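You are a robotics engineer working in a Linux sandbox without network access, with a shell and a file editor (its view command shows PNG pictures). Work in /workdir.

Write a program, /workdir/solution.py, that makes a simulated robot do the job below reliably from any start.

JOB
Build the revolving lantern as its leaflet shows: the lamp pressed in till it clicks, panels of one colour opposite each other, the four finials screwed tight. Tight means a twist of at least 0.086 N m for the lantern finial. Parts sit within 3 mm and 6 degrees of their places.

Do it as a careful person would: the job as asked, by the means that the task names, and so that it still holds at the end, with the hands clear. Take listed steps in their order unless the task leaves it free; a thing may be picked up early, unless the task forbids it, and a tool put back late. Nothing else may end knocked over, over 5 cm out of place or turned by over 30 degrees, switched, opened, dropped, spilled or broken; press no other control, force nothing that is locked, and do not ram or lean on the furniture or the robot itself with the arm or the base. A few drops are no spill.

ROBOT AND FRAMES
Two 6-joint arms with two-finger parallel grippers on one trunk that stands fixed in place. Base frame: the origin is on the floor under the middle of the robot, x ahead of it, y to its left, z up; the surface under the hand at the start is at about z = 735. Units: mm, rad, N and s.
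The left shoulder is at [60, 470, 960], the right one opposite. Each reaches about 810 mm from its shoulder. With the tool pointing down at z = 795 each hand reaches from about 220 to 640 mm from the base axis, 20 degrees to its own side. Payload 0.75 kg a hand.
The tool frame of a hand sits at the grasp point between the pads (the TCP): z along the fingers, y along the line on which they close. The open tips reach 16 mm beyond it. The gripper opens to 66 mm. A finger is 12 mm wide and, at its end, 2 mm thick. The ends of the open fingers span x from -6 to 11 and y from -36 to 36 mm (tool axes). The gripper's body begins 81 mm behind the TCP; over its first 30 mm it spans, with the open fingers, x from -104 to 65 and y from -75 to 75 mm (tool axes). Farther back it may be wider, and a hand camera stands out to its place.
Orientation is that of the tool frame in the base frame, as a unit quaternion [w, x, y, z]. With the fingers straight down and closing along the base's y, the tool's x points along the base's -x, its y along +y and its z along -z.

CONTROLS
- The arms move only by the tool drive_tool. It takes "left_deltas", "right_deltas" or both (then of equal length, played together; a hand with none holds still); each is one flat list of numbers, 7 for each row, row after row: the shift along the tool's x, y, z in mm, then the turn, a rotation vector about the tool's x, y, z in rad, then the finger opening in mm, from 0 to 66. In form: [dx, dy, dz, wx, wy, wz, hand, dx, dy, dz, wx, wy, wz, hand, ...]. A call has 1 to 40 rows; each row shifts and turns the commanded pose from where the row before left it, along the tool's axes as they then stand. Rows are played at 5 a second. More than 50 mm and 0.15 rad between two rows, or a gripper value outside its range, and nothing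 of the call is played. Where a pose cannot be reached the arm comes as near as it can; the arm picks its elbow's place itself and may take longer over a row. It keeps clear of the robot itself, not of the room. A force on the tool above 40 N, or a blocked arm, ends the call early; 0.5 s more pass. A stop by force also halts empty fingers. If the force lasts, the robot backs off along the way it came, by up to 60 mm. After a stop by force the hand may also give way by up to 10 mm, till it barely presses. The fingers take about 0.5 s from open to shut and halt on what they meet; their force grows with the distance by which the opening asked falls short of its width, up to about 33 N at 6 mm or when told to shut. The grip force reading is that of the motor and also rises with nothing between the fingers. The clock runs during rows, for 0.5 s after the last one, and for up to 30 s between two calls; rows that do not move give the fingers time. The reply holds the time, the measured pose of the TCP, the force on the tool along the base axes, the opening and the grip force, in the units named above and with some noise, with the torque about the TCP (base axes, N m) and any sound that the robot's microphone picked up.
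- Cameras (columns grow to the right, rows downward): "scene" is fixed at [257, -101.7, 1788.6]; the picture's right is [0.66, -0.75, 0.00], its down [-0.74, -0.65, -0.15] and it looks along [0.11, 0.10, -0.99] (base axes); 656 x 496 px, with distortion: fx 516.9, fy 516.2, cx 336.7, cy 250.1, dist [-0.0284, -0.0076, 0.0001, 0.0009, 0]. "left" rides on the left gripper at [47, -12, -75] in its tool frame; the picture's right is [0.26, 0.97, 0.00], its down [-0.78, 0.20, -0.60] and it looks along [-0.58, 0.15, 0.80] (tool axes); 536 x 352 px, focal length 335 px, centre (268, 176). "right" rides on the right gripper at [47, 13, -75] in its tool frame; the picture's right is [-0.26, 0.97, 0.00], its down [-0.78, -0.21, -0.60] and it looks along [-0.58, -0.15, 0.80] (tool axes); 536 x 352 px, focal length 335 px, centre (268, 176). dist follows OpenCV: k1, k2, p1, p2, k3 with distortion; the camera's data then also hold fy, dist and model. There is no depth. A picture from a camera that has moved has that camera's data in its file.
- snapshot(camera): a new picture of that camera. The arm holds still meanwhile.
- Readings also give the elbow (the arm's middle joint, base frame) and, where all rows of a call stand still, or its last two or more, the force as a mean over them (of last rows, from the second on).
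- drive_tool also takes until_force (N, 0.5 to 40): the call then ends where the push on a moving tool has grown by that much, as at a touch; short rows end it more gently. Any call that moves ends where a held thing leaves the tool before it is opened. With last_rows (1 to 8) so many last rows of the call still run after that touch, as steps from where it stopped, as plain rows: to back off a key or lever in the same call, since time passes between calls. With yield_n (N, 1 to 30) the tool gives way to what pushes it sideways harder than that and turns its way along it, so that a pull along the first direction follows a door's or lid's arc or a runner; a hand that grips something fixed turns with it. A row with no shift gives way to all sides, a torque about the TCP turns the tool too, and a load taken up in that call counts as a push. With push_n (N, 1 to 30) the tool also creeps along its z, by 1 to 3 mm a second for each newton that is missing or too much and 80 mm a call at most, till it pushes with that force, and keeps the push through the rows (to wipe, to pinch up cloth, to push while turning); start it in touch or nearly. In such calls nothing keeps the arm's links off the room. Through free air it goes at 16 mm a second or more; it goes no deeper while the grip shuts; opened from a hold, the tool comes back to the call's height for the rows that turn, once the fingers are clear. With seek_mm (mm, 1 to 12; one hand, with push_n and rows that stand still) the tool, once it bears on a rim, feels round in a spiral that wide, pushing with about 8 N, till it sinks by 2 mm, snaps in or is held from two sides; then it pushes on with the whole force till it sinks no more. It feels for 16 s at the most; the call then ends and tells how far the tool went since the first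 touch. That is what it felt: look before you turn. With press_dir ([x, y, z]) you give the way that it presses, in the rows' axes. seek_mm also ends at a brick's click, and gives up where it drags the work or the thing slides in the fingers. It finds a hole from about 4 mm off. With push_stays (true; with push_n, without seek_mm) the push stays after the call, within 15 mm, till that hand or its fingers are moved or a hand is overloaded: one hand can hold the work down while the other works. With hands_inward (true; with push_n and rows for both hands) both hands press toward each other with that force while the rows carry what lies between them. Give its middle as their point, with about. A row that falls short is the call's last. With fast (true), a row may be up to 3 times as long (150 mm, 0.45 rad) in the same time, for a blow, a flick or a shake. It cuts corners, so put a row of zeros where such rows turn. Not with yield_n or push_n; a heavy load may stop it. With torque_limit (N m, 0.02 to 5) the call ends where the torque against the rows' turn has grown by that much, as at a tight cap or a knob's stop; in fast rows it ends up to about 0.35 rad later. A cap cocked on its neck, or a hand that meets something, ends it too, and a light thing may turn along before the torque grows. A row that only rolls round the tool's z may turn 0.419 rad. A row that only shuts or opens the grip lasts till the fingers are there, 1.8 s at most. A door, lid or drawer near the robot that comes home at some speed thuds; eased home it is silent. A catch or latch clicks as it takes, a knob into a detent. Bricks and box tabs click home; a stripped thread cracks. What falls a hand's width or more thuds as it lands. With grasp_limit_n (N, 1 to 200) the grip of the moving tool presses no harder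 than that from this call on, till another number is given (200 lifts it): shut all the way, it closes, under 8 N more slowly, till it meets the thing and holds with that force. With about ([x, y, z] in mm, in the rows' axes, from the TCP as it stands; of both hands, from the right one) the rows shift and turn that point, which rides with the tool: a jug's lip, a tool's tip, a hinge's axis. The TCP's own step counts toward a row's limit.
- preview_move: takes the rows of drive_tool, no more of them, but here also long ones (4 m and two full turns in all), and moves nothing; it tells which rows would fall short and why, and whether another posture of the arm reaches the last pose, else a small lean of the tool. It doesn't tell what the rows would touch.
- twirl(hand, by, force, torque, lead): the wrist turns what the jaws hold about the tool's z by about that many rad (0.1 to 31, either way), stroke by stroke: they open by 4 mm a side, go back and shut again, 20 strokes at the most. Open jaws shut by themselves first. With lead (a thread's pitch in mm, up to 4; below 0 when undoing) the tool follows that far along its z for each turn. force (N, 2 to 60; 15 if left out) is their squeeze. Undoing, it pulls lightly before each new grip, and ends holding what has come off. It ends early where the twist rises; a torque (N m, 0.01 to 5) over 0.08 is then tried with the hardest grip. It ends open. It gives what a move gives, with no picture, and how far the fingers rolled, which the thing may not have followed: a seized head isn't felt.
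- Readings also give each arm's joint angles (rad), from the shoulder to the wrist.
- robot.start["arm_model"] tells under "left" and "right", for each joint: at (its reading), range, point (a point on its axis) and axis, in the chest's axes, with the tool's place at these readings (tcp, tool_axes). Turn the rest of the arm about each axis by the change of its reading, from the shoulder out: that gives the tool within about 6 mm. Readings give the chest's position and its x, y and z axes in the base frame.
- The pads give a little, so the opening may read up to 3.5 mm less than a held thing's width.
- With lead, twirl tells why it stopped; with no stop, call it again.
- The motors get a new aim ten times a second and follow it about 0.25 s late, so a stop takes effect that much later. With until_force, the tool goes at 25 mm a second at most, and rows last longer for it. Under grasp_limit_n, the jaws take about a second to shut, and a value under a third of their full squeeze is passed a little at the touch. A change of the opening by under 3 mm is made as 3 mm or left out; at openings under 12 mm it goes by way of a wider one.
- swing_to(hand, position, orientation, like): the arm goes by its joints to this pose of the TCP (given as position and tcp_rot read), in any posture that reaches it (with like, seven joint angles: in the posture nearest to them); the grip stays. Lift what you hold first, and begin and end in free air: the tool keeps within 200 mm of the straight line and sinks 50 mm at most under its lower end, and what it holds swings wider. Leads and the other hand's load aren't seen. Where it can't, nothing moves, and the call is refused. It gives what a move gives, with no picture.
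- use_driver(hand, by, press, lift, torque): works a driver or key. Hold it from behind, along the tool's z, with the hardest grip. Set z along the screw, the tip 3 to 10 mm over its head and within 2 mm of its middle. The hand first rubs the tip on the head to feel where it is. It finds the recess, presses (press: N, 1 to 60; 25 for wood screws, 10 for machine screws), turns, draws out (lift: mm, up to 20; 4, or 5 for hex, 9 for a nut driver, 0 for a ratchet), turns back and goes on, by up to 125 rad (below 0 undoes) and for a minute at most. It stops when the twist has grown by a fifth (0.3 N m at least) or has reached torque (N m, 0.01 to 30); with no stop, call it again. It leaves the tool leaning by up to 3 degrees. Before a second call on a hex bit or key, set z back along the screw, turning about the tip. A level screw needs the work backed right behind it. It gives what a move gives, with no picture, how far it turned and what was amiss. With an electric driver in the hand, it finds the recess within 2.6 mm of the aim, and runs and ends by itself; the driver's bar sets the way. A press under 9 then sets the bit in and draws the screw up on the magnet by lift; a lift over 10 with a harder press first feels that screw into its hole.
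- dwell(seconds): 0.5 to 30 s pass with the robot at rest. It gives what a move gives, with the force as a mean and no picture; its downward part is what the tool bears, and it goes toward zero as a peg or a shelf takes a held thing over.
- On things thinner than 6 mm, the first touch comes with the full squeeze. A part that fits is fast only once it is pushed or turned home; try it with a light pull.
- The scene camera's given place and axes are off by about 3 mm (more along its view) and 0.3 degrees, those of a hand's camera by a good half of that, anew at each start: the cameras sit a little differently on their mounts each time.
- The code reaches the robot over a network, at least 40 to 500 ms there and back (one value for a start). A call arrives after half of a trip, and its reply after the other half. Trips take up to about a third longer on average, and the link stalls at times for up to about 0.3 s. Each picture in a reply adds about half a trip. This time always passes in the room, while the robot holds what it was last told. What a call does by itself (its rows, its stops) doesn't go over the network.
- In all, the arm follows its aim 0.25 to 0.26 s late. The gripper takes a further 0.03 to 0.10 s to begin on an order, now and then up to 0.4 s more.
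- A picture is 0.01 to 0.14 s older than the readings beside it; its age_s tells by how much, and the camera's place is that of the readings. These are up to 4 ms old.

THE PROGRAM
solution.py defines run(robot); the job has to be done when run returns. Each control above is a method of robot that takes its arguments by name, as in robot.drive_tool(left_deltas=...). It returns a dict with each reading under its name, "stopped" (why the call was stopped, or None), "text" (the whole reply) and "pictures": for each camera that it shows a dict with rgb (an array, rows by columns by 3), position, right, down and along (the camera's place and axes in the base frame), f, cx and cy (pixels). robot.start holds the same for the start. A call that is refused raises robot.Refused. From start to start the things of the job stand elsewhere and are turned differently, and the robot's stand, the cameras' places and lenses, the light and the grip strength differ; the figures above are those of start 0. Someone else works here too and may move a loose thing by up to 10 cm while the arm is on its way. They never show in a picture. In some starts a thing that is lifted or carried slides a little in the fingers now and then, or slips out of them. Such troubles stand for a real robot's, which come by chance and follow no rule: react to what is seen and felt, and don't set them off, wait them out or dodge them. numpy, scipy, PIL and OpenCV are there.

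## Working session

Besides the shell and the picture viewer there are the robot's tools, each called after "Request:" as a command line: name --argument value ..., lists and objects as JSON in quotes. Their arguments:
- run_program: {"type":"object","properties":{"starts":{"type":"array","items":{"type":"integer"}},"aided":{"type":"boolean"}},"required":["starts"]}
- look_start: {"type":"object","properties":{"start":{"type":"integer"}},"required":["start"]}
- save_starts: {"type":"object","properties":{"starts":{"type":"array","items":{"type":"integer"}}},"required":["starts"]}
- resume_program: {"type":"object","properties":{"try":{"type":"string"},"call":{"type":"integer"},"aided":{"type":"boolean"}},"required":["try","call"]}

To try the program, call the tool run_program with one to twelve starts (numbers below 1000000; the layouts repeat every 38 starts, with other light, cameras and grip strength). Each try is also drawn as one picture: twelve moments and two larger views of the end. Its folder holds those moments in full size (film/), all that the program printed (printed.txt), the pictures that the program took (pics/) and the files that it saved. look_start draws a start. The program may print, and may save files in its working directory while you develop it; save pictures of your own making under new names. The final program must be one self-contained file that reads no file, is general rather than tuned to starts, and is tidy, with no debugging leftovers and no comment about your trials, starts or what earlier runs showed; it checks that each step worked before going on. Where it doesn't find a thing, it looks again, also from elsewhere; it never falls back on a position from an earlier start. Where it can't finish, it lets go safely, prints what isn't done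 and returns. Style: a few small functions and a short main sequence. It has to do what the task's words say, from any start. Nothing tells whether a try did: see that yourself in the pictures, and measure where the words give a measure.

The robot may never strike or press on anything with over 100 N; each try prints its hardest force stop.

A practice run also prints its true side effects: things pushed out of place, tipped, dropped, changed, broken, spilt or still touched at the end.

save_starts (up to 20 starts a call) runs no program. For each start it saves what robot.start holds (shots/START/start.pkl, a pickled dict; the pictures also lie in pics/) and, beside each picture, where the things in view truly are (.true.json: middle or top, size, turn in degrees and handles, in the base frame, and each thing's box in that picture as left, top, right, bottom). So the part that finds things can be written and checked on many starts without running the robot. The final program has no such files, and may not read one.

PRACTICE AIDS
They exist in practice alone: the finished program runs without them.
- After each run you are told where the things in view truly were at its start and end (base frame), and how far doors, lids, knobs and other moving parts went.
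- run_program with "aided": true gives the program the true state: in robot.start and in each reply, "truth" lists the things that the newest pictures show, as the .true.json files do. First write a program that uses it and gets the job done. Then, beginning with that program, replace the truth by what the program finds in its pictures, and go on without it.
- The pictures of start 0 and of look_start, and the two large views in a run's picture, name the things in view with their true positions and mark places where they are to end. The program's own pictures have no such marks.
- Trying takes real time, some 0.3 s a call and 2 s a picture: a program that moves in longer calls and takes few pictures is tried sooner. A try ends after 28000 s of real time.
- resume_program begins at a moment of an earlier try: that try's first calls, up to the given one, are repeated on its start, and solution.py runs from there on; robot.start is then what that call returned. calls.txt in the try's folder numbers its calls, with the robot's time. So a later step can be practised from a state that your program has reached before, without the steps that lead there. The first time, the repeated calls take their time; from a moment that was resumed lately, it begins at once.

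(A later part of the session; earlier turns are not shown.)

```bash
cd /workdir && cat src/a_geom.py src/b_shape.py src/c_kin.py src/d_parts.py
```

```text
import contextlib
import functools
import itertools
import math
from dataclasses import dataclass

import cv2
import numpy as np
from scipy.optimize import least_squares
from scipy.spatial import ConvexHull
from scipy.spatial.transform import Rotation

UP = np.array([0.0, 0.0, 1.0])


# ---------------------------------------------------------------- poses (4 x 4, mm)

def unit(v):
    v = np.asarray(v, float)
    return v / (np.linalg.norm(v, axis=-1, keepdims=True) + 1e-12)


def pose(position=(0, 0, 0), rotation=np.eye(3)):
    T = np.eye(4)
    T[:3, :3], T[:3, 3] = rotation, position
    return T


def shift(x=0.0, y=0.0, z=0.0):
    return pose((x, y, z))


def turn(axis, degrees):
    i = "xyz".index(axis)
    j, k = (i + 1) % 3, (i + 2) % 3
    T = np.eye(4)
    T[j, j] = T[k, k] = np.cos(np.radians(degrees))
    T[k, j] = np.sin(np.radians(degrees))
    T[j, k] = -T[k, j]
    return T


def inv(T):
    return pose(-T[:3, :3].T @ T[:3, 3], T[:3, :3].T)


def apply(T, points):
    return np.asarray(points, float) @ T[:3, :3].T + T[:3, 3]


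def nudged(T, step):
    """T shifted by step[:3] and turned about its own origin by step[3:], along the outer axes."""
    return pose(T[:3, 3] + step[:3], cv2.Rodrigues(np.array(step[3:], float))[0] @ T[:3, :3])


def gap(A, B):
    """The step that nudges A to B."""
    return np.r_[B[:3, 3] - A[:3, 3], Rotation.from_matrix(B[:3, :3] @ A[:3, :3].T).as_rotvec()]


def heading(v):
    return np.degrees(np.arctan2(v[1], v[0]))


def wrap(degrees, period=360.0):
    return (degrees + period / 2) % period - period / 2


def angle(a, b):
    return np.degrees(np.arccos(np.clip(unit(a) @ unit(b), -1, 1)))


# ---------------------------------------------------------------- shapes

def box(x, y, z):
    """Corners of a box; each side is a (from, to) pair or a half width."""
    return np.array(list(itertools.product(*[s if np.ndim(s) else (-s, s) for s in (x, y, z)])), float)


def circle(r, z, n=24):
    a = np.arange(n) * 2 * np.pi / n
    return np.c_[r * np.cos(a), r * np.sin(a), np.full(n, float(z))]


def lathe(*profile, n=24):
    return np.vstack([circle(r, z, n) for r, z in profile])


def square(half, z):
    return box(half, half, (z, z))[[0, 2, 6, 4]]


def face(x, y, z):
    """An upright rectangle at some y."""
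    return box(x, (y, y), z)[[0, 1, 5, 4]]


def moved(T, point_sets):
    return [apply(T, p) for p in point_sets]


def fourfold(*point_sets):
    return [p for a in (0, 90, 180, 270) for p in moved(turn("z", a), point_sets)]


class Shape:
    """Convex solids and closed lines drawn on them, with sample points on all their edges."""

    def __init__(self, solids, lines=(), spacing=2.0):
        hulls = [ConvexHull(s) for s in solids]
        faces = [np.unique(h.equations.round(5), axis=0) for h in hulls]
        self.solids = [s[h.vertices] for s, h in zip(solids, hulls)]
        self.corners, self.lines = np.vstack(self.solids), list(lines)
        self.middle = (self.corners.min(0) + self.corners.max(0)) / 2
        self.radius = np.linalg.norm(self.corners - self.middle, axis=1).max()
        self.planes = np.vstack(faces)
        self.first = np.cumsum([0] + [len(f) for f in faces[:-1]])
        edges = [e for h in hulls for e in self.hull_edges(h)]
        edges += [(a, b, UP, UP) for line in lines for a, b in zip(line, np.roll(line, 1, 0))]
        rows = []
        for a, b, n1, n2 in edges:
            n, along = max(1, round(np.linalg.norm(b - a) / spacing)), unit(b - a)
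            rows += [(a + (b - a) * (i + 0.5) / n, along, n1, n2) for i in range(n)]
        points, along, n1, n2 = np.array(rows).transpose(1, 0, 2)
        bend = (n1 * n2).sum(1)
        filled = sum(self.depth(points + 0.1 * d) < 0 for d in (n1 - n2, n2 - n1, n1 + n2))
        keep = (bend > 0.5) | (filled % 2 == 0)
        self.points, self.along, self.n1, self.n2 = points[keep], along[keep], n1[keep], n2[keep]
        self.smooth = ((bend > 0.75) & (bend < 0.99999))[keep]
        self.sparse = self.points[np.unique((self.points / 5).round(), axis=0, return_index=True)[1]]

    @staticmethod
    def hull_edges(hull):
        for i, (corners, others) in enumerate(zip(hull.simplices, hull.neighbors)):
            for k, j in enumerate(others):
                n1, n2 = hull.equations[i, :3], hull.equations[j, :3]
                if i < j and n1 @ n2 < 0.9999:
                    yield (*hull.points[np.delete(corners, k)], n1, n2)

    def depth(self, points):
        """About how far each point lies outside the shape; below 0 inside it."""
        d = self.planes[:, :3] @ points.T + self.planes[:, 3:]
        return np.min([faces.max(0) for faces in np.split(d, self.first[1:])], axis=0)

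    def hides(self, points, eye):
        """Which of the points the shape hides from the eye."""
        outside = points @ self.planes[:, :3].T + self.planes[:, 3] + 0.05
        rate = (eye - points) @ self.planes[:, :3].T + 1e-9
        at = -outside / rate
        enter = np.maximum.reduceat(np.where(rate < 0, at, 0), self.first, axis=1)
        leave = np.minimum.reduceat(np.where(rate > 0, at, 1), self.first, axis=1)
        return (np.maximum(enter, 0) < np.minimum(leave, 1)).any(1)

    def outline(self, eye):
        """Indices of the edge samples that show from the eye."""
        ray = eye - self.points
        grazed = (ray * self.n1).sum(1) * (ray * self.n2).sum(1) < 0
        index = np.flatnonzero(~self.smooth | grazed)
        return index[~self.hides(self.points[index], eye)]


def clearance(shape, at, others, enough=30.0):
    """Least distance, up to `enough`, from a shape at a pose to other (shape, pose) pairs."""
    least = enough
    for other, there in others:
        T = inv(there) @ at
        if np.linalg.norm(apply(T, shape.middle) - other.middle) < shape.radius + other.radius + enough:
            for a, b, move in ((shape, other, T), (other, shape, inv(T))):
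                points = apply(move, a.sparse)
                near = (points > b.corners.min(0) - enough) & (points < b.corners.max(0) + enough)
                if near.all(1).any():
                    least = min(least, b.depth(points[near.all(1)]).min())
    return least


# ---------------------------------------------------------------- the arms' geometry

SHOULDER = {"left": np.array([60.0, 470.0, 960.0]), "right": np.array([60.0, -470.0, 960.0])}
UPPER_ARM, FOREARM, HAND = np.array([60.0, 0.0, 300.0]), 300.0, 199.7
LOWEST = np.array([-1.5, -0.9, 0.45, -2.6, 0.13, -3.0])
HIGHEST = np.array([1.5, 1.2, 2.7, 2.6, 2.05, 3.0])
JOINT_AXES = (2, 1, 1, 2, 1, 2)


def links(side, q):
    """The frames of the six joints, then that of the tool."""
    steps = [SHOULDER[side], (0, 0, 0), UPPER_ARM, (0, 0, FOREARM), (0, 0, 0), (0, 0, 0)]
    frames, T = [], np.eye(4)
    for step, axis, a in zip(steps, JOINT_AXES, np.degrees(q)):
        T = T @ pose(step) @ turn("xyz"[axis], a)
        frames.append(T)
    return frames + [T @ shift(z=HAND)]


def tool_at(side, q):
    return links(side, q)[-1]


def joints_for(side, T):
    """Joint angles for a tool pose; out of reach, those of the outstretched arm."""
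    w = T[:3, 3] - HAND * T[:3, 2] - SHOULDER[side]
    upper, lean, far = np.linalg.norm(UPPER_ARM), math.atan2(UPPER_ARM[0], UPPER_ARM[2]), np.linalg.norm(w)
    bend = math.acos(min(1, (far ** 2 - upper ** 2 - FOREARM ** 2) / (2 * upper * FOREARM)))
    waist, elbow = math.atan2(w[1], w[0]), bend + lean
    shoulder = math.atan2(math.hypot(w[0], w[1]), w[2]) - math.asin(FOREARM * math.sin(bend) / far) - lean
    R = (turn("z", math.degrees(waist)) @ turn("y", math.degrees(shoulder + elbow)))[:3, :3].T @ T[:3, :3]
    return np.array([waist, shoulder, elbow, math.atan2(R[1, 2], R[0, 2]),
                     math.acos(min(1, R[2, 2])), math.atan2(R[2, 1], -R[2, 0])])


def lag(side, q, direction):
    """How far a command must lead the joints, against weight and friction, to bring them to q."""
    frames, load = links(side, q), np.zeros(6)
    for link, point, newtons in ((1, (20, 0, 200), 7.8), (2, (0, 0, 190), 7.4), (5, (-8, 0, 80), 8.3)):
        for j in range(link + 1):
            lever = (apply(frames[link], point) - frames[j][:3, 3]) / 1000
            load[j] += frames[j][:3, JOINT_AXES[j]] @ (-lever[1] * newtons, lever[0] * newtons, 0)
    sag = load * (0, 0.175, 0.095, 0.6, 0.4, 0) + (0, 0, 0, 0, 0.12, 0)
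    friction = np.abs(load) * (0, 0.098, 0.11, 0, 0, 0) + (0.28, 0, 0, 0.12, 0.1, 0.28)
    return np.radians(friction * direction - sag)


def strain(q):
    """How awkward a posture is."""
    return abs(q[3]) / 3 + abs(q[5]) / 12 + max(0, 0.4 - q[4]) * 3 + max(0, 0.95 - q[2]) * 3


def pointing(point, bearing, tilt=0.0, roll=0.0):
    """A tool pose: fingers down and the camera facing `bearing`, then tilted that way and rolled."""
    return pose(point) @ turn("z", bearing) @ turn("x", roll) @ turn("y", 180 - tilt)


def fingers(opening, tip=box(6.3, (0, 2.2), (16, 16)), root=box(27, (0, 25), (-46, -81))):
    finger = np.vstack([tip, root]) + (0, opening / 2, 0)
    return [finger, finger * (1, -1, 1)]


@functools.cache
def finger_shape(opening):
    """The fingers as their own camera sees them."""
    return Shape(fingers(opening, box((-3, 8), (0.5, 2.7), (17, 17)), box(20, (7, 28), (-46, -81))), spacing=50)


@functools.cache
def gripper_shape(side, opening):
    camera = box((20, 66), 11, (-97, -70)) + (0, MOUNT[side][1, 3], 0)
    return Shape(fingers(opening) + [camera, box(24, 75, (-101, -80)), box((-25, 37), 35, (-140, -98)),
                                     box((-104, -25), 24, (-145, -107)), box(40, 40, (-235, -140))], spacing=4)


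FOREARM_SHAPE = Shape([box(32, 36, (-20, FOREARM))], spacing=10)
PLATFORM = Shape([box((-300, 186), 620, (-100, 0))], spacing=12), shift(z=842)


def nominal_mount(sign):
    right, along = unit([0.2557 * sign, 0.9668, 0]), unit([-0.5768, 0.1524 * sign, 0.8025])
    return pose((47.2, -12.4 * sign, -75.8), Rotation.from_matrix(np.c_[right, np.cross(along, right), along]).as_matrix())


MOUNT = {"left": nominal_mount(1), "right": nominal_mount(-1)}


# ---------------------------------------------------------------- the kit

TABLE_Z, BOARD_Z = 735.0, 744.0
BOARD = box((-74, 546), (-369, 180), (-9, 0))
POST_HOLDERS = [shift(0, 50 * k, 20) @ turn("z", -90) for k in range(4)]
PANEL_HOLDERS = [shift(102.5 + 48 * k, 90.2, 0) @ turn("z", 90) for k in range(4)]
LEAFLET = np.array([(x, y, z) for y in (-315, 125) for x, z in ((340, 0), (546, 0), (546, 260), (480, 260))], float)
CORNER = shift(50, 50)
TABLE = Shape([box((200, 1000), 900, (-60, 0))], spacing=500), shift(z=TABLE_Z)


def lying(height, step, lean=90):
    return [shift(z=height) @ turn("z", a) @ turn("y", lean) for a in range(0, 360, step)]


def standing(*yaws):
    return [turn("z", a) for a in yaws]


def rib(x, y):
    """The corner of a post that stands beside its grooves, which flare at the top."""
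    return np.vstack([box((2.99 if x > y else g, 8), (2.99 if y > x else g, 8), z) * (x, y, 1)
                      for g, z in ((2.1, (0, 101)), (3.5, (105, 105)))])


@dataclass(eq=False)
class Kind:
    """A sort of part: its shape, its colour marks and the poses in which it rests on a top.

    `layer` is where its edges show, `heart` and `width` where and how wide it is pinched, and
    `faint` the share of its edges below which it counts as not seen.
    """
    name: str
    shape: Shape
    marks: dict
    rests: list
    layer: str = "light"
    heart: tuple = (0, 0, 0)
    width: float = 0.0
    squeeze: float = 200.0
    faint: float = 0.33


BASE = Kind("base",
            Shape([box(65, 65, (2.3, 10)), box(57, 57, (0, 12.5)), lathe((19.2, 12.5), (19.2, 20.2), n=32)]
                  + fourfold(apply(CORNER, box(9.8, 9.8, (12.5, 31))), box((43, 57), 40.2, (12.5, 31))),
                  [circle(14.3, 20.2, 32)] + fourfold(apply(CORNER, square(4.7, 31)), face(36.3, 57, (18.6, 22.6)))),
            {"brown": np.vstack([circle(50, 31, 4), circle(33, 12.5, 8), circle(4, 12.5, 4)]),
             "gold": circle(16.7, 20.2, 12)},
            standing(*range(0, 90, 4)), heart=(0, 0, 22), width=14)
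ROOF = Kind("roof",
            Shape(fourfold(box((35, 65), (35, 65), (0, 8)), box((40, 65), 35, (0, 8)))
                  + [box(40, 5, (0, 8)), box(5, 40, (0, 8)), lathe((12.5, 8), (7.5, 15)),
                     lathe((7.5, 15), (7.5, 20)), lathe((10, 20), (12, 22), (12, 30), (10, 32))],
                  fourfold(apply(CORNER, circle(3.3, 8, 12)))),
            {"brown": np.vstack([circle(52, 8, 12), square(58, 8)]), "gold": lathe((5, 30), (5, 15), n=4)},
            standing(*range(0, 90, 4)), heart=(0, 0, 25), width=24)
DRUM = Kind("drum",
            Shape([lathe((27, 0), (27, 62), n=48), lathe((6, 61), (6, 68))], [circle(2.7, 68, 16)]),
            {"bright": lathe((12, 62), (20, 62), n=12), "gold": circle(4.4, 68, 4)},
            standing(0), heart=(0, 0, 48), width=54, squeeze=6)
LAMP = Kind("lamp",
            Shape([lathe((13, 0), (14, 1), (14, 36), (13, 37)), lathe((7, 37), (9, 47), (2.7, 60.5), n=16),
                   lathe((1.35, 60.5), (1.35, 93), (0.3, 97), n=12), lathe((4.7, 83.5), (4.7, 86.5), n=16)],
                  spacing=1.5),
            {"white": lathe((7, 7), (7, 18), (7, 30), n=4), "gold": lathe((2, 45), (2, 52), n=4)},
            standing(0) + lying(14, 8), heart=(0, 0, 22), width=28)
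FINIAL = Kind("finial",
              Shape([lathe((9.2, 0), (9.2, 14.4), (6.4, 18.8), (1.1, 25), n=20)], spacing=1),
              {"gold": lathe((6, 3), (6, 12), (2, 19), n=6)},
              standing(0) + lying(9, 15) + lying(16.3, 30, 128), "gold",
              heart=(0, 0, 9), width=18.2, faint=0.24)
POST = Kind("post",
            Shape([box((-8, 3), (-8, 3), (0, 105)), rib(1, -1), rib(-1, 1), rib(1, 1),
                   box(4.4, 4.4, (-18, 0)), lathe((2.5, 105), (2.5, 120), (1.5, 121), n=16)],
                  [apply(turn("z", a), face(2, -8, (7.3, 97.7))) for a in (0, -90)], spacing=1.5),
            {"brown": lathe((3, 10), (3, 50), (3, 95), n=4), "gold": lathe((0.5, 111), (0.5, 117), n=3)},
            lying(8, 6), heart=(0, 0, 52), width=16)
PANEL = Kind("panel",
             Shape([box(46.5, 1.5, (0, 103))], [face(39.6, y, (6.9, 96)) for y in (-1.5, 1.5)]),
             {"vivid": np.vstack([box(x, (0, 0), (15, 88))[[0, 1, 4, 5]] for x in (10, 32)])},
             [T @ turn("z", 90) for T in lying(1.5, 6)[:30]], heart=(0, 0, 51.5), width=3)
HOLDERS = [box(16, (50 * k - 16, 50 * k + 16), (0, 20)) for k in range(4)]
HOLDERS += [apply(T, box(55, 6.5, (0, 17.5))) for T in PANEL_HOLDERS]
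RACKED = [(POST, T) for T in POST_HOLDERS[::-1]] + [(PANEL, T) for T in PANEL_HOLDERS]
BENCH = Kind("work board", Shape([BOARD, LEAFLET] + HOLDERS, spacing=5), {}, [])
TOWER = Shape([box(65, 65, (0, 170))], spacing=5)
RACKS = Kind("racks",
             Shape([BOARD] + HOLDERS + [apply(T, box(8, 8, (0, 105))) for T in POST_HOLDERS]
                   + [apply(T, PANEL.shape.corners) for T in PANEL_HOLDERS], spacing=5),
             {"brown": np.vstack([apply(T, POST.marks["brown"]) for T in POST_HOLDERS]),
              "vivid": np.vstack([apply(T, PANEL.marks["vivid"]) for T in PANEL_HOLDERS]),
              "wood": np.array([(x, y, 0) for x in (-66, 150, 300) for y in (-361, -200, 172)], float)},
             standing(*np.arange(-8, 8.1, 1)))


def distance_apart(kind, A, B):
    """How far the farthest corner of a kind moves between two poses."""
    return np.linalg.norm(apply(A, kind.shape.corners) - apply(B, kind.shape.corners), axis=1).max()


@dataclass(eq=False)
class Thing:
    kind: Kind
    pose: np.ndarray
    seat: np.ndarray = None
    red: bool = False
    astray: bool = False

    @property
    def body(self):
        return self.kind.shape, self.pose

    @property
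    def heart(self):
        return apply(self.pose, self.kind.heart)

    @property
    def solids(self):
        return moved(self.pose, self.kind.shape.solids)

    @property
    def upright(self):
        return angle(self.pose[:3, 2], UP) < 25
```

```bash
cd /workdir && cat src/e_view.py src/f_arm.py
```

```text
# ---------------------------------------------------------------- pictures

def ramp(x, low, high):
    return np.clip((x - low) / (high - low), 0, 1)


def camera_of(picture):
    axes = np.c_[picture["right"], picture["down"], picture["along"]]
    return pose(picture["position"], Rotation.from_matrix(axes).as_matrix())


class View:
    """A picture, prepared for finding edges and colours, with the place of its camera."""

    def __init__(self, picture, camera, hand=()):
        self.camera, self.hand = camera, list(hand)
        self.lens = np.array([[picture["f"], 0, picture["cx"] - 0.5],
                              [0, picture.get("fy", picture["f"]), picture["cy"] - 0.5], [0, 0, 1]])
        rgb = cv2.undistort(picture["rgb"], self.lens, np.array(picture.get("dist", [0.0] * 5))).astype(np.float32)
        red, green, blue = np.log(cv2.GaussianBlur(rgb, (0, 0), 0.8) + 6).transpose(2, 0, 1)
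        gold = ramp(green - blue, 0.5, 0.9)
        white = ramp(red - blue, 0.45, 0.3) * ramp(green, 4.2, 4.5)
        self.colours = {"gold": gold, "white": white, "bright": np.maximum(gold, white),
                        "brown": ramp(red - green, 0.28, 0.4) * (1 - gold),
                        "vivid": np.maximum(gold, ramp(red - green, 0.7, 0.9)),
                        "wood": ramp(red - green, 0.4, 0.3) * ramp(green - blue, 0.15, 0.25) * (1 - gold)}
        self.layers = {"light": cv2.GaussianBlur(np.sqrt(rgb * 255), (0, 0), 0.6),
                       "gold": np.dstack([60 * ramp(green - blue, 0.35, 0.95)] * 3)}
        grey = (red < 4.45) & (np.abs(red - blue) < 0.36) & (red - green < 0.22)
        grey = cv2.morphologyEx(grey.astype(np.uint8), cv2.MORPH_OPEN, np.ones((7, 7)))
        self.blind = cv2.dilate(grey, np.ones((7, 7))) > 0
        self.size = self.blind.shape[::-1]
        self.edge_maps = {}

    def project(self, points):
        p = apply(inv(self.camera), points) @ self.lens.T
        return p[:, :2] / np.maximum(p[:, 2:], 1)

    def covered(self, solids, border=3):
        """The pixels that convex solids take up."""
        mask = np.zeros(self.blind.shape, np.uint8)
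        for solid in solids:
            if apply(inv(self.camera), solid)[:, 2].min() > 1:
                hull = cv2.convexHull(self.project(solid).round().clip(-30000, 30000).astype(np.int32))
                cv2.fillConvexPoly(mask, hull, 1)
        return cv2.dilate(mask, np.ones((2 * border + 1,) * 2)) > 0

    def sees(self, points):
        uv = self.project(points).round().astype(int)
        inside = (uv > 2).all(1) & (uv < np.array(self.size) - 3).all(1)
        in_hand = np.linalg.norm(points - self.camera[:3, 3], axis=1) < 112
        inside[inside] = in_hand[inside] | ~self.blind[uv[inside, 1], uv[inside, 0]]
        return inside

    def normals(self, points, along):
        t = unit(self.project(points + 0.1 * along) - self.project(points))
        return np.c_[-t[:, 1], t[:, 0]]

    def edges(self, layer):
        """For each of twelve directions, a map of where the picture changes along it."""
        if layer not in self.edge_maps:
            gx, gy = (cv2.Sobel(self.layers[layer], -1, *d) / 8 for d in ((1, 0), (0, 1)))
            slopes = [np.linalg.norm(gx * math.cos(a) + gy * math.sin(a), axis=2)
                      for a in np.arange(12) * np.pi / 12]
            self.edge_maps[layer] = [cv2.GaussianBlur(ramp(slopes[k] - slopes[k - 6], 1, 9), (0, 0), 1.2)
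                                     for k in range(12)]
        return self.edge_maps[layer]

    def slopes(self, layer, uv, normals, steps):
        """How fast the picture changes across each edge, at half-pixel steps along its normal."""
        profile, steps = 0, np.r_[steps[0] - 0.5, steps, steps[-1] + 0.5]
        for aside in (-1, 0, 1):
            at = uv[:, None] + aside * normals[:, None, ::-1] * (1, -1) + steps[:, None] * normals[:, None]
            profile += cv2.remap(self.layers[layer], at.astype(np.float32), None, cv2.INTER_LINEAR,
                                 borderMode=cv2.BORDER_REPLICATE) / 3
        return np.linalg.norm(profile[:, 2:] - profile[:, :-2], axis=2)

    def match(self, layer, uv, normals, reach):
        """How far along its normal each pixel lies from a clear edge, and how clear that is."""
        steps = np.arange(-reach - 0.5, reach + 0.51, 0.5)
        slope = self.slopes(layer, uv, normals, steps)
        before, here, after = slope[:, :-2], slope[:, 1:-1], slope[:, 2:]
        nearness = np.exp(-0.5 * (steps[1:-1] / (0.6 * reach)) ** 2)
        merit = ((here >= after) & (here > before)) * np.minimum(here, 25) * nearness
        best = np.arange(len(uv)), merit.argmax(1)
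        vertex = 0.25 * (before - after)[best] / np.minimum((before - 2 * here + after)[best], -1e-6)
        weight = ramp(here[best], 3, 13) * (merit[best] > 0)
        return np.where(weight > 0, steps[1:-1][best[1]] + vertex, 0), weight

    def trace(self, thing, index):
        """Pixels and normals of a thing's edge samples, the samples, and how their pixels move with them."""
        shape = thing.kind.shape
        points = apply(thing.pose, shape.points[index])
        normals = self.normals(points, shape.along[index] @ thing.pose[:3, :3].T)
        p = apply(inv(self.camera), points)
        gradients = np.c_[normals, -(normals * p[:, :2]).sum(1) / p[:, 2]] * self.lens[0, 0] / p[:, 2:]
        return self.project(points), normals, points, gradients @ self.camera[:3, :3].T


def search(view, kind, rests, centre, span, known=()):
    """Slide the kind in each of its rests over a level area, leaving out what the known solids cover.

    Gives (score, pose) pairs, best first.
    """
    pitch = np.linalg.norm(centre - view.camera[:3, 3]) / view.lens[0, 0]
    half = (np.ones(2) * span / pitch).astype(int)
    size = tuple(2 * half + 1)
    hidden = view.blind | view.covered(known)
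    maps = {name: np.where(hidden, 0.25, m).astype(np.float32)
            for name, m in [*enumerate(view.edges(kind.layer)), *view.colours.items()]}
    to_pixels = view.lens @ inv(view.camera)[:3]

    def mean(names, points):
        total = np.zeros(size[::-1], np.float32)
        for name, point in zip(names, points):
            H = to_pixels @ np.array([[pitch, 0, 0, 0], [0, pitch, 0, 0], [*point - pitch * np.r_[half, 0], 1]]).T
            total += cv2.warpPerspective(maps[name], H, size, flags=cv2.WARP_INVERSE_MAP, borderValue=0.25)
        return total / len(points)

    scores, rests = [], [shift(*-apply(rest, kind.heart)[:2]) @ rest for rest in rests]
    for rest in rests:
        T = pose(centre) @ rest
        index = kind.shape.outline(apply(inv(T), view.camera[:3, 3]))
        index = index[np.linspace(0, len(index) - 1, 60 + int(kind.shape.radius)).astype(int)]
        points = apply(T, kind.shape.points[index])
        normals = view.normals(points, kind.shape.along[index] @ T[:3, :3].T)
        score = mean(np.round(heading(normals.T) / 15).astype(int) % 12, points)
        for colour, marks in kind.marks.items():
            score *= mean([colour] * len(marks), apply(T, marks)) ** (1 / len(kind.marks))
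        scores.append(np.sqrt(score))
    best, which = np.max(scores, 0), np.argmax(scores, 0)
    peaks = np.argwhere(best == cv2.dilate(best, np.ones((5, 5))))
    peaks = sorted(map(tuple, peaks), key=lambda p: -best[p])[:40]
    return [(best[p], pose(centre + pitch * np.r_[p[::-1] - half, 0]) @ rests[which[p]]) for p in peaks]


def leverage(frame, points, gradients):
    """How much the pixels move as the points shift along, and turn about, the frame's axes."""
    gradients = gradients @ frame[:3, :3]
    return np.c_[gradients, np.cross(apply(inv(frame), points), gradients)]


def stepped(T, frame, step):
    return frame @ nudged(np.eye(4), step) @ inv(frame) @ T


def traces(views, free, shown):
    """For each thing in each view: its edge samples' pixels and normals, and how they move with all poses."""
    for (v, t), index in shown.items():
        uv, normals, points, gradients = views[v].trace(free[t][0], index)
        moves = np.zeros((len(uv), len(free), 6))
        moves[:, t] = leverage(free[t][1], points, gradients)
        if v:
            moves[:, -1] -= leverage(free[-1][1], points, gradients)
        yield v, t, uv, normals, moves.reshape(len(uv), -1)


def rough_fit(views, free, shown, slack):
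    """The steps, within the slack, after which most edge samples meet edges of the views."""
    few = {key: index[np.linspace(0, len(index) - 1, min(len(index), 130)).astype(int)] for key, index in shown.items()}
    edges, moves = zip(*[(views[v].slopes(free[t][0].kind.layer, uv, normals, np.arange(-60, 60.1, 0.5)), moves)
                         for v, t, uv, normals, moves in traces(views, free, few)])
    edges, moves = ramp(np.vstack(edges), 2, 11), (2 * np.vstack(moves) * slack).astype(np.float32)
    random, best = np.random.default_rng(0), np.zeros((1, len(slack)))
    for spread, blur in ((1, 5), (0.5, 4), (0.3, 3), (0.2, 2), (0.12, 1.5), (0.06, 1)):
        for _ in free:
            x = best[random.integers(len(best), size=3000)] + spread * random.normal(size=(3000, len(slack)))
            x = np.vstack([best, x]).astype(np.float32)
            near = cv2.GaussianBlur(edges, (0, 0), blur, sigmaY=0.01) - cv2.blur(edges, (31, 1)) / 2
            score = near[np.arange(len(edges)), (x @ moves.T + 120.5).astype(int).clip(0, 240)].mean(1)
            best = x[np.argsort(0.006 / len(few) * (x ** 2).sum(1) - score)[:60]]
    return best[0] * slack


def refine(views, free, around=(), reaches=(4, 3, 3, 2, 2, 1.5, 1.5)):
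    """Fit poses to the edges in the views. The cameras of all views but the first ride on the last thing.

    `free` lists (thing, frame, slack): how far (mm, degrees) the thing may be off along the frame's axes.
    Gives for each thing the share of its edges that were found, and the weight matrix of the fit.
    """
    things = [thing for thing, _, _ in free]
    starts, riders = [thing.pose for thing in things], [inv(things[-1].pose) @ view.camera for view in views[1:]]
    slack = np.concatenate([np.r_[s[:3], np.radians(s[3:])] for _, _, s in free])

    def place(x):
        for (thing, frame, _), start, step in zip(free, starts, x.reshape(-1, 6)):
            thing.pose = stepped(start, frame, step)
        for view, rider in zip(views[1:], riders):
            view.camera = things[-1].pose @ rider

    def visible():
        shown = {(v, t): showing(view, thing, [other.body for other in things if other is not thing] + [*around])
                 for v, view in enumerate(views) for t, thing in enumerate(things[:-1] if v else things)}
        return {key: index for key, index in shown.items() if len(index) > 5}

    shown = visible()
    x = rough_fit(views, free, shown, slack) if shown else 0 * slack
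    place(x)
    for round_, reach in enumerate(reaches):
        normal, pull, found = np.diag(slack ** -2), -x / slack ** 2, np.zeros((len(things), 2))
        shown = shown if round_ % 4 else visible()
        for v, t, uv, normals, moves in traces(views, free, shown):
            miss, weight = views[v].match(things[t].kind.layer, uv, normals, reach)
            found[t] += (weight * (np.abs(miss) < 1)).sum(), len(uv)
            weight = weight / (1 + (miss / (0.4 * reach)) ** 2) / (1 + len(uv) / 150)
            normal += moves.T @ (moves * weight[:, None])
            pull += moves.T @ (weight * miss)
        x = x + np.linalg.solve(normal, pull)
        place(x)
    return found[:, 0] / (found[:, 1] + 5), normal


def best_fit(view, thing, frame, slack, around=(), starts=None):
    """Fit the thing from its pose, or from one start after another till it fits well. Gives the share and the pose."""
    results = []
    for start in starts or [thing.pose]:
        trial = Thing(thing.kind, start)
        found, _ = refine([view], [(trial, frame, slack)], around)
        results.append((found[0], trial.pose))
        if found[0] > 0.78:
            break
    return max(results, key=lambda r: r[0] - 0.003 * np.linalg.norm(apply(r[1], thing.kind.heart) - thing.heart))


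def showing(view, thing, others):
    """Indices of the thing's edge samples that the view shows."""
    eye, shape = view.camera[:3, 3], thing.kind.shape
    index = shape.outline(apply(inv(thing.pose), eye))
    index = index[view.sees(apply(thing.pose, shape.points[index]))]
    for other, at in view.hand + others:
        if len(index):
            index = index[~other.hides(apply(inv(at) @ thing.pose, shape.points[index]), apply(inv(at), eye))]
    return index


# ---------------------------------------------------------------- one arm

IN_HAND = (2, 1, 2, 1, 3, 1)


class Trouble(Exception):
    """A step went wrong and may be tried again."""


class NoWay(Trouble):
    """No way was found to do a step as things stand."""


class Arm:
    """Drives one arm in true coordinates, making up for its joints' offsets, sag and friction."""

    def __init__(self, robot, side):
        self.robot, self.side = robot, side
        self.offsets, self.mount = np.zeros(6), MOUNT[side]
        self.opening, self.held, self.grip, self.sounds = 66.0, None, None, []
        self.take_in(robot.start)
        self.anchor()

    @property
    def joints(self):
        return self.read + self.offsets

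    @property
    def pose(self):
        return tool_at(self.side, self.joints)

    def solve(self, T, spare=0.0):
        """The true joint angles for a tool pose, or None if the arm can't take it."""
        q = joints_for(self.side, T)
        return q if np.all((q - self.offsets > LOWEST + spare) & (q - self.offsets < HIGHEST - spare)) else None

    def bodies(self, q=None, opening=None):
        frames = links(self.side, self.joints if q is None else q)
        bodies = [(gripper_shape(self.side, round(opening or self.opening)), frames[6]), (FOREARM_SHAPE, frames[2])]
        return bodies + ([(self.held.kind.shape, frames[6] @ self.grip)] if self.held else [])

    def take_in(self, reply):
        w, x, y, z = reply[self.side + "_tcp_rot"]
        self.set_reading(pose(reply[self.side + "_position"], Rotation.from_quat([x, y, z, w]).as_matrix()))
        self.reply, self.width = reply, reply[self.side + "_grip_width"]
        self.sounds.append(reply.get("heard") or "")

    def set_reading(self, T):
        self.read = joints_for(self.side, T)
        if self.held:
            self.held.pose = self.pose @ self.grip

    def anchor(self):
        """Take the command to lie where it would hold the arm at its reading."""
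        self.aim = self.read + lag(self.side, self.read, 0)

    def hold(self, thing):
        self.held, self.grip = thing, inv(self.pose) @ thing.pose

    def view(self):
        picture = self.robot.snapshot(camera=self.side)["pictures"][self.side]
        self.set_reading(camera_of(picture) @ inv(MOUNT[self.side]))
        view = View(picture, self.pose @ self.mount, [(finger_shape(round(self.width)), self.pose)])
        view.blind |= view.covered(moved(self.pose, fingers(self.width, root=box(27, (4, 32), (-46, -50)))), 2)
        return view

    def fit_held(self, view, slack=IN_HAND, around=()):
        """Fit the held thing, which may have slid down or swung about the pads. Gives the share and the pose."""
        pads = self.pose @ shift(z=8)
        ways = itertools.product((0, 5, 10, 15, -5), range(-72, 73, 12) if self.held.kind is PANEL else (0,))
        starts = [shift(z=-drop) @ pads @ turn("y", swing) @ inv(pads) @ self.held.pose
                  for drop, swing in sorted(ways, key=lambda way: abs(way[0]) + abs(way[1]) / 2)]
        found, T = best_fit(view, self.held, self.pose, slack, around, starts)
        NOTE("grip", self.held.kind.name, round(found, 2), gap(np.eye(4), inv(self.pose) @ T @ inv(self.grip)), (apply(T, self.held.kind.heart) - self.held.heart).round(1))
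        return found, T

    def check_grip(self, view, slack=IN_HAND, around=()):
        """Measure how the held thing sits. Gives whether the view showed it."""
        found, T = self.fit_held(view, slack, around)
        if found > 0.33:
            self.held.pose = T
            self.hold(self.held)
        return found > 0.33

    def play(self, rows, **options):
        for first in range(0, len(rows), 40):
            deltas = [float(v) for row in rows[first:first + 40] for v in (*row, self.opening)]
            try:
                self.take_in(self.robot.drive_tool(**{self.side + "_deltas": deltas}, **options))
            except self.robot.Refused as refusal:
                self.anchor()
                raise Trouble(f"a move of the {self.side} arm was refused: {refusal}") from refusal
            if self.held and self.width < 0.3:
                thing, self.held = self.held, None
                thing.pose, thing.astray = pose(UP * (BOARD_Z - thing.heart[2])) @ thing.pose, True
                self.anchor()
                raise Trouble(f"the {thing.kind.name} slipped from the {self.side} hand")
            if self.reply["stopped"] or "out of reach" in self.reply["text"]:
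                self.anchor()
                return False
        return True

    def follow(self, path, trust=0.4, rest=0):
        """Go through the joint angles, one to a row. `trust` is how much of the miss is taken as lasting."""
        trail, rows, before = [self.joints] * 3 + list(path), [], tool_at(self.side, self.aim)
        for earlier, q in zip(trail, trail[3:]):
            direction = np.clip((q - earlier) / 0.003, -1, 1)
            self.aim = q - self.offsets + lag(self.side, q, direction)
            after = tool_at(self.side, self.aim)
            rows += rows_between(before, after)
            before = after
        if not self.play(rows + [np.zeros(6)] * rest):
            raise Trouble(f"the {self.side} arm was stopped: {self.reply['stopped'] or 'out of reach'}")
        self.aim += trust * (self.joints - path[-1])

    def line(self, T, step=25.0, **options):
        """Straight to a pose, `step` mm to a row."""
        start = self.pose
        move = gap(start, T)
        n = math.ceil(max(np.linalg.norm(move[:3]) / step, np.linalg.norm(move[3:]) / 0.1, 1))
        self.follow([joints_for(self.side, nudged(start, move * (i + 1) / n)) for i in range(n)], **options)

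    def settle(self, T, within=0.8, tries=4, point=(0, 0, 0)):
        """Correct the pose till a point of the tool is near where T has it, or the tool bears on something."""
        for _ in range(tries):
            if np.linalg.norm(apply(self.pose, point) - apply(T, point)) < within \
                    or np.linalg.norm(self.reply[self.side + "_contact_force"]) > 18:
                return
            self.line(T)

    def press(self, T, depth, step=8.0):
        """Aim `depth` mm below a pose, and a little inward, since a soft arm that presses down slides outward."""
        inward = unit((SHOULDER[self.side] - T[:3, 3]) * (1, 1, 0))
        self.line(pose(depth * (0.25 * inward - UP)) @ T, step, trust=0)

    def roll(self, by, pace=0.4, **options):
        """Turn the last joint, `pace` rad to a row. Gives whether it went all the way."""
        n = math.ceil(abs(by) / pace)
        self.aim[5] += by
        return self.play([(0, 0, 0, 0, 0, by / n)] * n, **options)

    def set_opening(self, opening, **options):
        self.opening = float(opening)
        self.play([np.zeros(6)] * 2, **options)


def rows_between(before, after):
    """Rows that take the commanded pose from one pose to another."""
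    move = gap(before, after)
    n = math.ceil(max(np.linalg.norm(move[:3]) / 49, np.linalg.norm(move[3:]) / 0.148, 1))
    poses = [nudged(before, move * i / n) for i in range(n + 1)]
    return [gap(np.eye(4), inv(a) @ b) for a, b in zip(poses, poses[1:])]


def joint_path(side, stations):
    """Joint angles through the stations, about a row apart."""
    path = []
    for a, b in zip(stations, stations[1:]):
        move = gap(tool_at(side, a), tool_at(side, b))
        n = math.ceil(max(np.linalg.norm(move[:3]) / 36, np.linalg.norm(move[3:]) / 0.125, *np.abs(b - a) / 0.135))
        path += [a + (b - a) * (i + 1) / n for i in range(n)]
    return path or stations[-1:]
```

```bash
cd /workdir && cat src/g_world.py src/h_survey.py
```

```text
# ---------------------------------------------------------------- the work place: what is where, and ways through it

PARKED = {"left": pointing((270, 560, 1010), 25), "right": pointing((270, -560, 1010), -25)}
TUCKED = {"left": pointing((270, 170, 1070), -50), "right": pointing((270, -170, 1070), 50)}
WORK_PLACE = np.array([(x, y, BOARD_Z) for x in range(260, 700, 40) for y in range(-400, 340, 40)])
SIGHT = unit([0, -0.14, 1])
SWEEP = [(350, -300), (350, -80), (550, -80), (550, -300), (380, 120), (400, 320), (560, 100), (420, -520)]


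class Workshop:
    def __init__(self, robot):
        self.robot = robot
        self.arms = self.left, self.right = Arm(robot, "left"), Arm(robot, "right")
        self.things, self.bench, self.newest = [], None, None
        self.scene_shift, self.side_fix = np.zeros(3), np.eye(4)
        self.setbacks, self.random = 0, np.random.default_rng(0)

    def whim(self):
        """Noise for the cost of a choice. It grows with the setbacks in a row, so that a new try goes another way."""
        return self.random.uniform(0, 0.8) * self.setbacks

    def other(self, arm):
        return self.right if arm is self.left else self.left

    def resting(self, *but):
        return [t for t in self.things if t not in (*but, self.left.held, self.right.held)]

    @property
    def base(self):
        return next(t for t in self.things if t.kind is BASE)

    def loose(self, *kinds):
        """The things of these kinds that are not yet part of the lantern; one that is in a hand comes first."""
        things = [t for t in self.things if t.kind in kinds and t.seat is None]
        return sorted(things, key=lambda t: t not in (self.left.held, self.right.held))

    def mounted(self):
        return [t for t in self.things if t.seat is not None]

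    def mount(self, thing, seat):
        thing.seat, thing.pose, self.newest = seat, self.base.pose @ seat, thing

    def move_lantern(self, T):
        for thing in self.mounted():
            thing.pose = T @ thing.seat

    def top_at(self, points):
        """Height of the board or the table under points."""
        p = apply(inv(self.bench.pose), points)[..., :2]
        return np.where(((p > BOARD.min(0)[:2]) & (p < BOARD.max(0)[:2])).all(-1), BOARD_Z, TABLE_Z)

    def obstacles(self, *but):
        return [TABLE, self.bench.body, PLATFORM] + [t.body for t in self.resting(*but)]

    # -- moving

    def room(self, arm, q, obstacles, opening=None):
        return min(clearance(shape, at, obstacles) for shape, at in arm.bodies(q, opening))

    def raised(self, arm, q, height):
        """The posture q with the tool lifted to a height, and drawn in as far as that needs."""
        T = tool_at(arm.side, q)
        inward = unit((SHOULDER[arm.side] - T[:3, 3]) * (1, 1, 0))
        options = (arm.solve(pose(UP * (height - T[2, 3]) + inward * d) @ T) for d in range(0, 200, 15))
        return q if height <= T[2, 3] else next((o for o in options if o is not None), q)

    def route(self, arm, goal, obstacles):
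        start = arm.joints
        ends = [(tool_at(arm.side, q)[:3, 3], self.room(arm, q, obstacles)) for q in (start, goal)]

        def clear(q, margin):
            here = tool_at(arm.side, q)[:3, 3]
            need = min(margin, *(room - 2 + margin / 160 * np.linalg.norm(here - end) for end, room in ends))
            return self.room(arm, q, obstacles) > need

        def stepped_out(q):
            options = [arm.solve(pose(step) @ tool_at(arm.side, q)) for step in circle(25, 20, 8)]
            return max([q] + [o for o in options if o is not None], key=lambda o: self.room(arm, o, obstacles))

        for margin, detour in ((16, False), (12, True), (6, False), (6, True)):
            first, last = map(stepped_out, (start, goal)) if detour else (start, goal)
            for height in (0, 830, 870, 910, 950, 1000, 1050, 1110):
                stations = [start, first, self.raised(arm, first, height), self.raised(arm, last, height), last, goal]
                path = joint_path(arm.side, stations)
                if all(clear(q, margin) for a, b in zip([start] + path, path) for q in ((a + b) / 2, b)):
                    return path
        return None

    def travel(self, arm, T, opening=None, rest=0):
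        """Take the tool to a pose by a free way; the other arm makes room if it has to."""
        goal, other = arm.solve(T, -0.02), self.other(arm)
        if goal is None:
            raise Trouble(f"the {arm.side} arm can't reach {T[:3, 3].round()}")
        if opening is not None:
            arm.opening = opening
        path = None
        if other.held or self.room(arm, goal, other.bodies()) > 25:
            path = self.route(arm, goal, self.obstacles() + other.bodies())
        if path is None and T is not PARKED[arm.side]:
            self.park(other)
            path = self.route(arm, goal, self.obstacles() + other.bodies())
        if path is None:
            raise Trouble(f"no free way for the {arm.side} arm")
        arm.follow(path, rest=rest)

    def park(self, *arms):
        for arm in arms:
            if np.linalg.norm(gap(arm.pose, PARKED[arm.side])[:3]) > 40:
                self.travel(arm, PARKED[arm.side])

    # -- looking

    def out_of_sight(self, arm):
        """A resting pose in which the arm hides little of the work place from the scene camera."""
        def hidden(T):
            eye = self.robot.start["pictures"]["scene"]["position"]
            return sum(shape.hides(apply(inv(at), WORK_PLACE), apply(inv(at), eye)).mean()
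                       for shape, at in arm.bodies(arm.solve(T)))

        return min(PARKED[arm.side], TUCKED[arm.side], key=hidden)

    def scene_view(self):
        for arm in self.arms:
            if self.bench:
                self.travel(arm, self.out_of_sight(arm))
            else:
                arm.follow(joint_path(arm.side, [arm.joints, arm.solve(self.out_of_sight(arm))]))
        picture = self.robot.snapshot(camera="scene")["pictures"]["scene"]
        return View(picture, pose(self.scene_shift) @ camera_of(picture))

    def viewpoints(self, arm, point, distance, tilts=(-20, 0, 20, 40)):
        """The arm's postures in which its camera looks at a point between the open fingers."""
        for bearing, tilt in itertools.product(range(0, 360, 15), tilts):
            T = pointing(point, bearing, tilt) @ pose(-apply(arm.mount, SIGHT * distance))
            if arm.solve(T, 0.03) is not None:
                yield arm.solve(T)

    def look_at(self, point, distance, arms=None, but=()):
        """A picture of a point, from a free and unhindered viewpoint close to the arm's posture."""
        obstacles, options = self.obstacles(), []
        aims = np.array(point) + np.vstack([circle(12, 8, 5), [0, 0, 4]])
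        for arm, further in itertools.product(arms or self.arms, (0, 60, 130)):
            for q in self.viewpoints(arm, point, distance + further):
                away = np.abs(q - arm.joints) @ (1, 1, 1, 0.6, 0.6, 0.4)
                eye = (tool_at(arm.side, q) @ arm.mount)[:3, 3]
                options.append((away + further / 50 + angle(eye - point, UP) / 30 + 2 * self.whim(), arm, q, eye))
        for allowed in (0, 3, 6):
            for _, arm, q, eye in sorted(options, key=lambda o: o[0]):
                hidden = sum(shape.hides(apply(inv(at), aims), apply(inv(at), eye)) for shape, at in self.obstacles(*but))
                if np.count_nonzero(hidden) <= allowed and self.room(arm, q, obstacles, 66) > 20:
                    self.travel(arm, tool_at(arm.side, q), None if arm.held else 66.0, rest=1)
                    return arm.view()
        raise Trouble(f"no view of {np.round(point)}")

    def aim_across(self, arm, point, bearings, around):
        """Bring the arm's camera to look at a point from the side, about along one of the bearings."""
        options = []
        for distance in (220, 270, 330):
            for q in self.viewpoints(arm, point, distance, (15, 30, 42)):
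                ahead = tool_at(arm.side, q)[:3, 2]
                amiss = min(abs(wrap(heading(ahead) - bearing)) for bearing in bearings) + angle(ahead, UP)
                options.append((amiss / 20 + strain(q) + distance / 50 + self.whim(), q))
        for _, q in sorted(options, key=lambda o: o[0]):
            if self.room(arm, q, self.obstacles() + around, 66) >= 30:
                return self.travel(arm, tool_at(arm.side, q), 66.0)
        raise Trouble("no view from the side")

    def known(self, *but):
        """The solids that hide what stands on the board."""
        return moved(self.bench.pose, [LEAFLET] + HOLDERS) + [s for t in self.resting(*but) for s in t.solids]

    def candidates(self, view, thing, centre, span, rests=None):
        """Poses at which the view shows something like the thing, best first."""
        level = np.r_[centre[:2], self.top_at(centre)]
        for score, T in search(view, thing.kind, rests or thing.kind.rests, level, span, self.known(thing)):
            heart = apply(T, thing.kind.heart)
            ray = heart - view.camera[:3, 3]
            if score > 0.45:
                yield pose(ray / ray[2] * (self.top_at(heart) - level[2])) @ T

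    def spot(self, view, thing, span=30):
        """Measure the thing's pose, if the view shows it, in whichever way it rests, near where it is thought to be."""
        results, around = [(0, None)], [t.body for t in self.resting(thing)]
        for _, rests in itertools.groupby(thing.kind.rests, key=lambda rest: round(rest[2, 2], 2)):
            for guess in itertools.islice(self.candidates(view, thing, thing.heart, span, list(rests)), 1):
                trial = Thing(thing.kind, guess)
                uneven = np.ptp(self.top_at(apply(guess, thing.kind.shape.corners))) > 0
                slack = (6, 6, 5, 8, 8, 10) if uneven else (6, 6, 1, 1, 1, 10)
                results.append(best_fit(view, trial, pose(trial.heart), slack, around))
        found, T = max(results, key=lambda r: r[0])
        if found > thing.kind.faint:
            thing.pose = T
        return found > thing.kind.faint

    def confirm(self, view, thing, spare=0.0):
        """Improve the thing's pose, if the view shows it there."""
        found, T = best_fit(view, thing, pose(thing.heart), (3, 3, 1, 1, 1, 2), self.obstacles(thing)[1:])
        if found > thing.kind.faint + spare:
            thing.pose = T
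        return found > thing.kind.faint + spare

    def inspect(self, thing, arms=None):
        view = self.look_at(thing.heart, 120 + 1.5 * thing.kind.shape.radius, arms, [thing])
        if thing.kind in (POST, PANEL) and thing.upright and self.confirm(view, thing, 0.12):
            return True
        return self.spot(view, thing) or self.confirm(view, thing, 0.27)

    def wide_views(self, *places):
        """Views of the whole work place with the area that each serves; first those of the given places."""
        for place in places:
            yield self.look_at(place, 400), place, 150
        yield self.scene_view(), np.array([480, -60, BOARD_Z]), (260, 540)
        for x, y in SWEEP:
            place = np.array([x, y, BOARD_Z])
            yield self.look_at(place, 400), place, 160

    def locate(self, thing, arms=None):
        """Look closely at the thing; if it isn't there, hunt for it."""
        if self.inspect(thing, arms):
            return
        last = thing.pose
        for view, centre, span in self.wide_views(np.r_[thing.heart[:2], BOARD_Z]):
            for thing.pose in list(self.candidates(view, thing, centre, span))[:1]:
                if self.inspect(thing):
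                    return
        thing.pose = last
        raise Trouble(f"the {thing.kind.name} wasn't found")


# ---------------------------------------------------------------- getting to know the place

UNSURE = 0.25


def find_racks_and_base(shop):
    """Find the racks and the base with the scene camera."""
    shop.scene_shift = np.zeros(3)
    view = shop.scene_view()
    racks = Thing(RACKS, search(view, RACKS, RACKS.rests, np.array([370, 40, BOARD_Z]), (110, 130))[0][1])
    refine([view], [(racks, pose(racks.heart), (9, 9, 0.3, 0.1, 0.1, 3))], reaches=(3, 2, 2, 1.5))
    shop.bench = Thing(BENCH, racks.pose)
    shop.things = [Thing(kind, racks.pose @ T) for kind, T in RACKED]
    hits = search(view, BASE, BASE.rests, np.array([500, -60, BOARD_Z]), (220, 340), shop.known())
    shop.things.append(Thing(BASE, hits[0][1]))


def varied_viewpoints(shop, arm, point, count):
    """Postures that look at a point and differ as much as they can."""
    obstacles = shop.obstacles()
    options = [q for d in (230, 340) for q in shop.viewpoints(arm, point, d, (-25, 0, 25))]
    options = [q for q in options if abs(q[3]) < 1.2 and tool_at(arm.side, q)[2, 3] > 870
               and shop.room(arm, q, obstacles, 66) >= 30]
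    if not options:
        raise Trouble("no view of the base")
    chosen = [min(options, key=lambda q: np.abs(q[3::2]).sum() + shop.whim())]
    while len(chosen) < count:
        chosen.append(max(options, key=lambda q: min(np.linalg.norm((q - c) * (1, 1, 1, 1, 1, 0.5)) for c in chosen)))
    return sorted(chosen, key=lambda q: q[5])


def sight_base(arm, base):
    """One measurement for the calibration, or None."""
    view = arm.view()
    rests = [turn("z", heading(base.pose[:3, 0]) + a) for a in range(-12, 13, 3)]
    seen = Thing(BASE, search(view, BASE, rests, base.pose[:3, 3], 70)[0][1])
    found, weights = refine([view], [(seen, pose(seen.pose[:3, 3]), (30, 30, 30, 8, 8, 8))],
                            reaches=(9, 8, 7, 6, 5, 4, 4, 3, 3, 2, 2, 1.5, 1.5, 1.5))
    spread = np.linalg.inv(weights) + np.diag([0.2] * 3 + [0.002] * 3) ** 2
    whiten = np.linalg.cholesky(np.linalg.inv(spread)).T
    return (arm, arm.read, inv(view.camera) @ seen.pose, view.camera, whiten) if found[0] > 0.4 else None


def fit_arms(shop, sightings, rough):
    """Set the joints' offsets and the cameras' mounts that explain the sightings. Gives the base's pose and the misses."""
    spread = np.r_[10, 10, 0.5, np.radians([0.1, 0.1, 2]),
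                   np.tile(np.r_[np.radians([1.5, 1, 1, 3, 3, 3]), 2, 2, 2, np.radians([0.2] * 3)], 2)]

    def misses(x):
        x = x * spread
        for arm, values in zip(shop.arms, x[6:].reshape(2, 12)):
            arm.offsets, arm.mount = values[:6], nudged(MOUNT[arm.side], values[6:])
        return np.array([whiten @ gap(camera @ seen, camera @ inv(tool_at(arm.side, read + arm.offsets) @ arm.mount)
                                      @ nudged(rough, x[:6])) for arm, read, seen, camera, whiten in sightings])

    x = least_squares(lambda x: np.r_[misses(x).ravel(), x], np.zeros(30), loss="soft_l1", f_scale=2.5).x
    return nudged(rough, x[:6] * spread[:6]), np.linalg.norm(misses(x), axis=1)


def calibrate(shop):
    """Learn from views of the base where the hands truly are."""
    base, sightings, misses = shop.base, [], []
    rough = base.pose
    for arm in shop.arms:
        for q in varied_viewpoints(shop, arm, base.heart, 6):
            shop.travel(arm, tool_at(arm.side, q), rest=1)
            sightings += filter(None, [sight_base(arm, base)])
            if sightings:
                base.pose, misses = fit_arms(shop, sightings, rough)
        shop.park(arm)
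    if any(sum(s[0] is arm and miss < 7 for s, miss in zip(sightings, misses)) < 5 for arm in shop.arms):
        raise Trouble("the views of the base disagree")
    shop.scene_shift = base.pose[:3, 3] - rough[:3, 3]
    for thing in shop.resting(base) + [shop.bench]:
        thing.pose = pose(shop.scene_shift) @ thing.pose


def find_loose_parts(shop):
    """Find the parts that lie about; the lamp is listed first, then the others from near to far."""
    wanted, racked = [ROOF, DRUM, LAMP] + [FINIAL] * 4, len(shop.things)
    for view, centre, span in shop.wide_views():
        for kind in dict.fromkeys(wanted):
            for T in list(shop.candidates(view, Thing(kind, None), centre, span)):
                thing = Thing(kind, T)
                if kind in wanted and clearance(*thing.body, [t.body for t in shop.things]) > -1 \
                        and all(np.linalg.norm(t.heart - thing.heart) > 22 for t in shop.things):
                    shop.things.append(thing)
                    wanted.remove(kind)
        if not wanted:
            shop.things[racked:] = sorted(shop.things[racked:], key=lambda t: (
                t.kind is not LAMP, np.linalg.norm(t.heart - SHOULDER["right"])))
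            return
    raise Trouble("not found: " + ", ".join(kind.name for kind in wanted))


def sight_racks(shop):
    """Measure the racks with the left hand's camera, and tell the red panels from the yellow ones."""
    racks = Thing(RACKS, shop.bench.pose)
    view = shop.look_at(apply(racks.pose, (125, 80, 50)), 400, [shop.left])
    racks.pose = search(view, RACKS, RACKS.rests, racks.heart, 25)[0][1]
    found, _ = refine([view], [(racks, pose(racks.heart), (4, 4, 1, 0.2, 0.2, 1))])
    if found[0] < 0.4:
        raise Trouble("the racks don't show")
    shop.bench.pose = racks.pose
    for thing, (_, holder) in zip(shop.things, RACKED):
        thing.pose = racks.pose @ holder
    shares = {panel: yellowness(shop, view, panel) for panel in shop.loose(PANEL)}
    second, third = sorted(shares.values())[1:3]
    if not second <= UNSURE <= third or third - second < 0.15:
        raise Trouble("the panels' colours don't show")
    for panel, share in shares.items():
        panel.red = share <= second


def yellowness(shop, view, panel):
    """The share of yellow in what the view shows of a panel's faces."""
    points = apply(panel.pose, [(x, 0, z) for x in range(-36, 37, 6) for z in range(20, 95, 6)])
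    points, eye = points[view.sees(points)], view.camera[:3, 3]
    for shape, at in shop.obstacles(panel):
        points = points[~shape.hides(apply(inv(at), points), apply(inv(at), eye))]
    columns, rows = view.project(points).round().astype(int).T
    NOTE("yellow", len(points), view.colours["gold"][rows, columns].sum() / max(1, len(points)))
    return view.colours["gold"][rows, columns].mean() if len(points) > 12 else UNSURE
```

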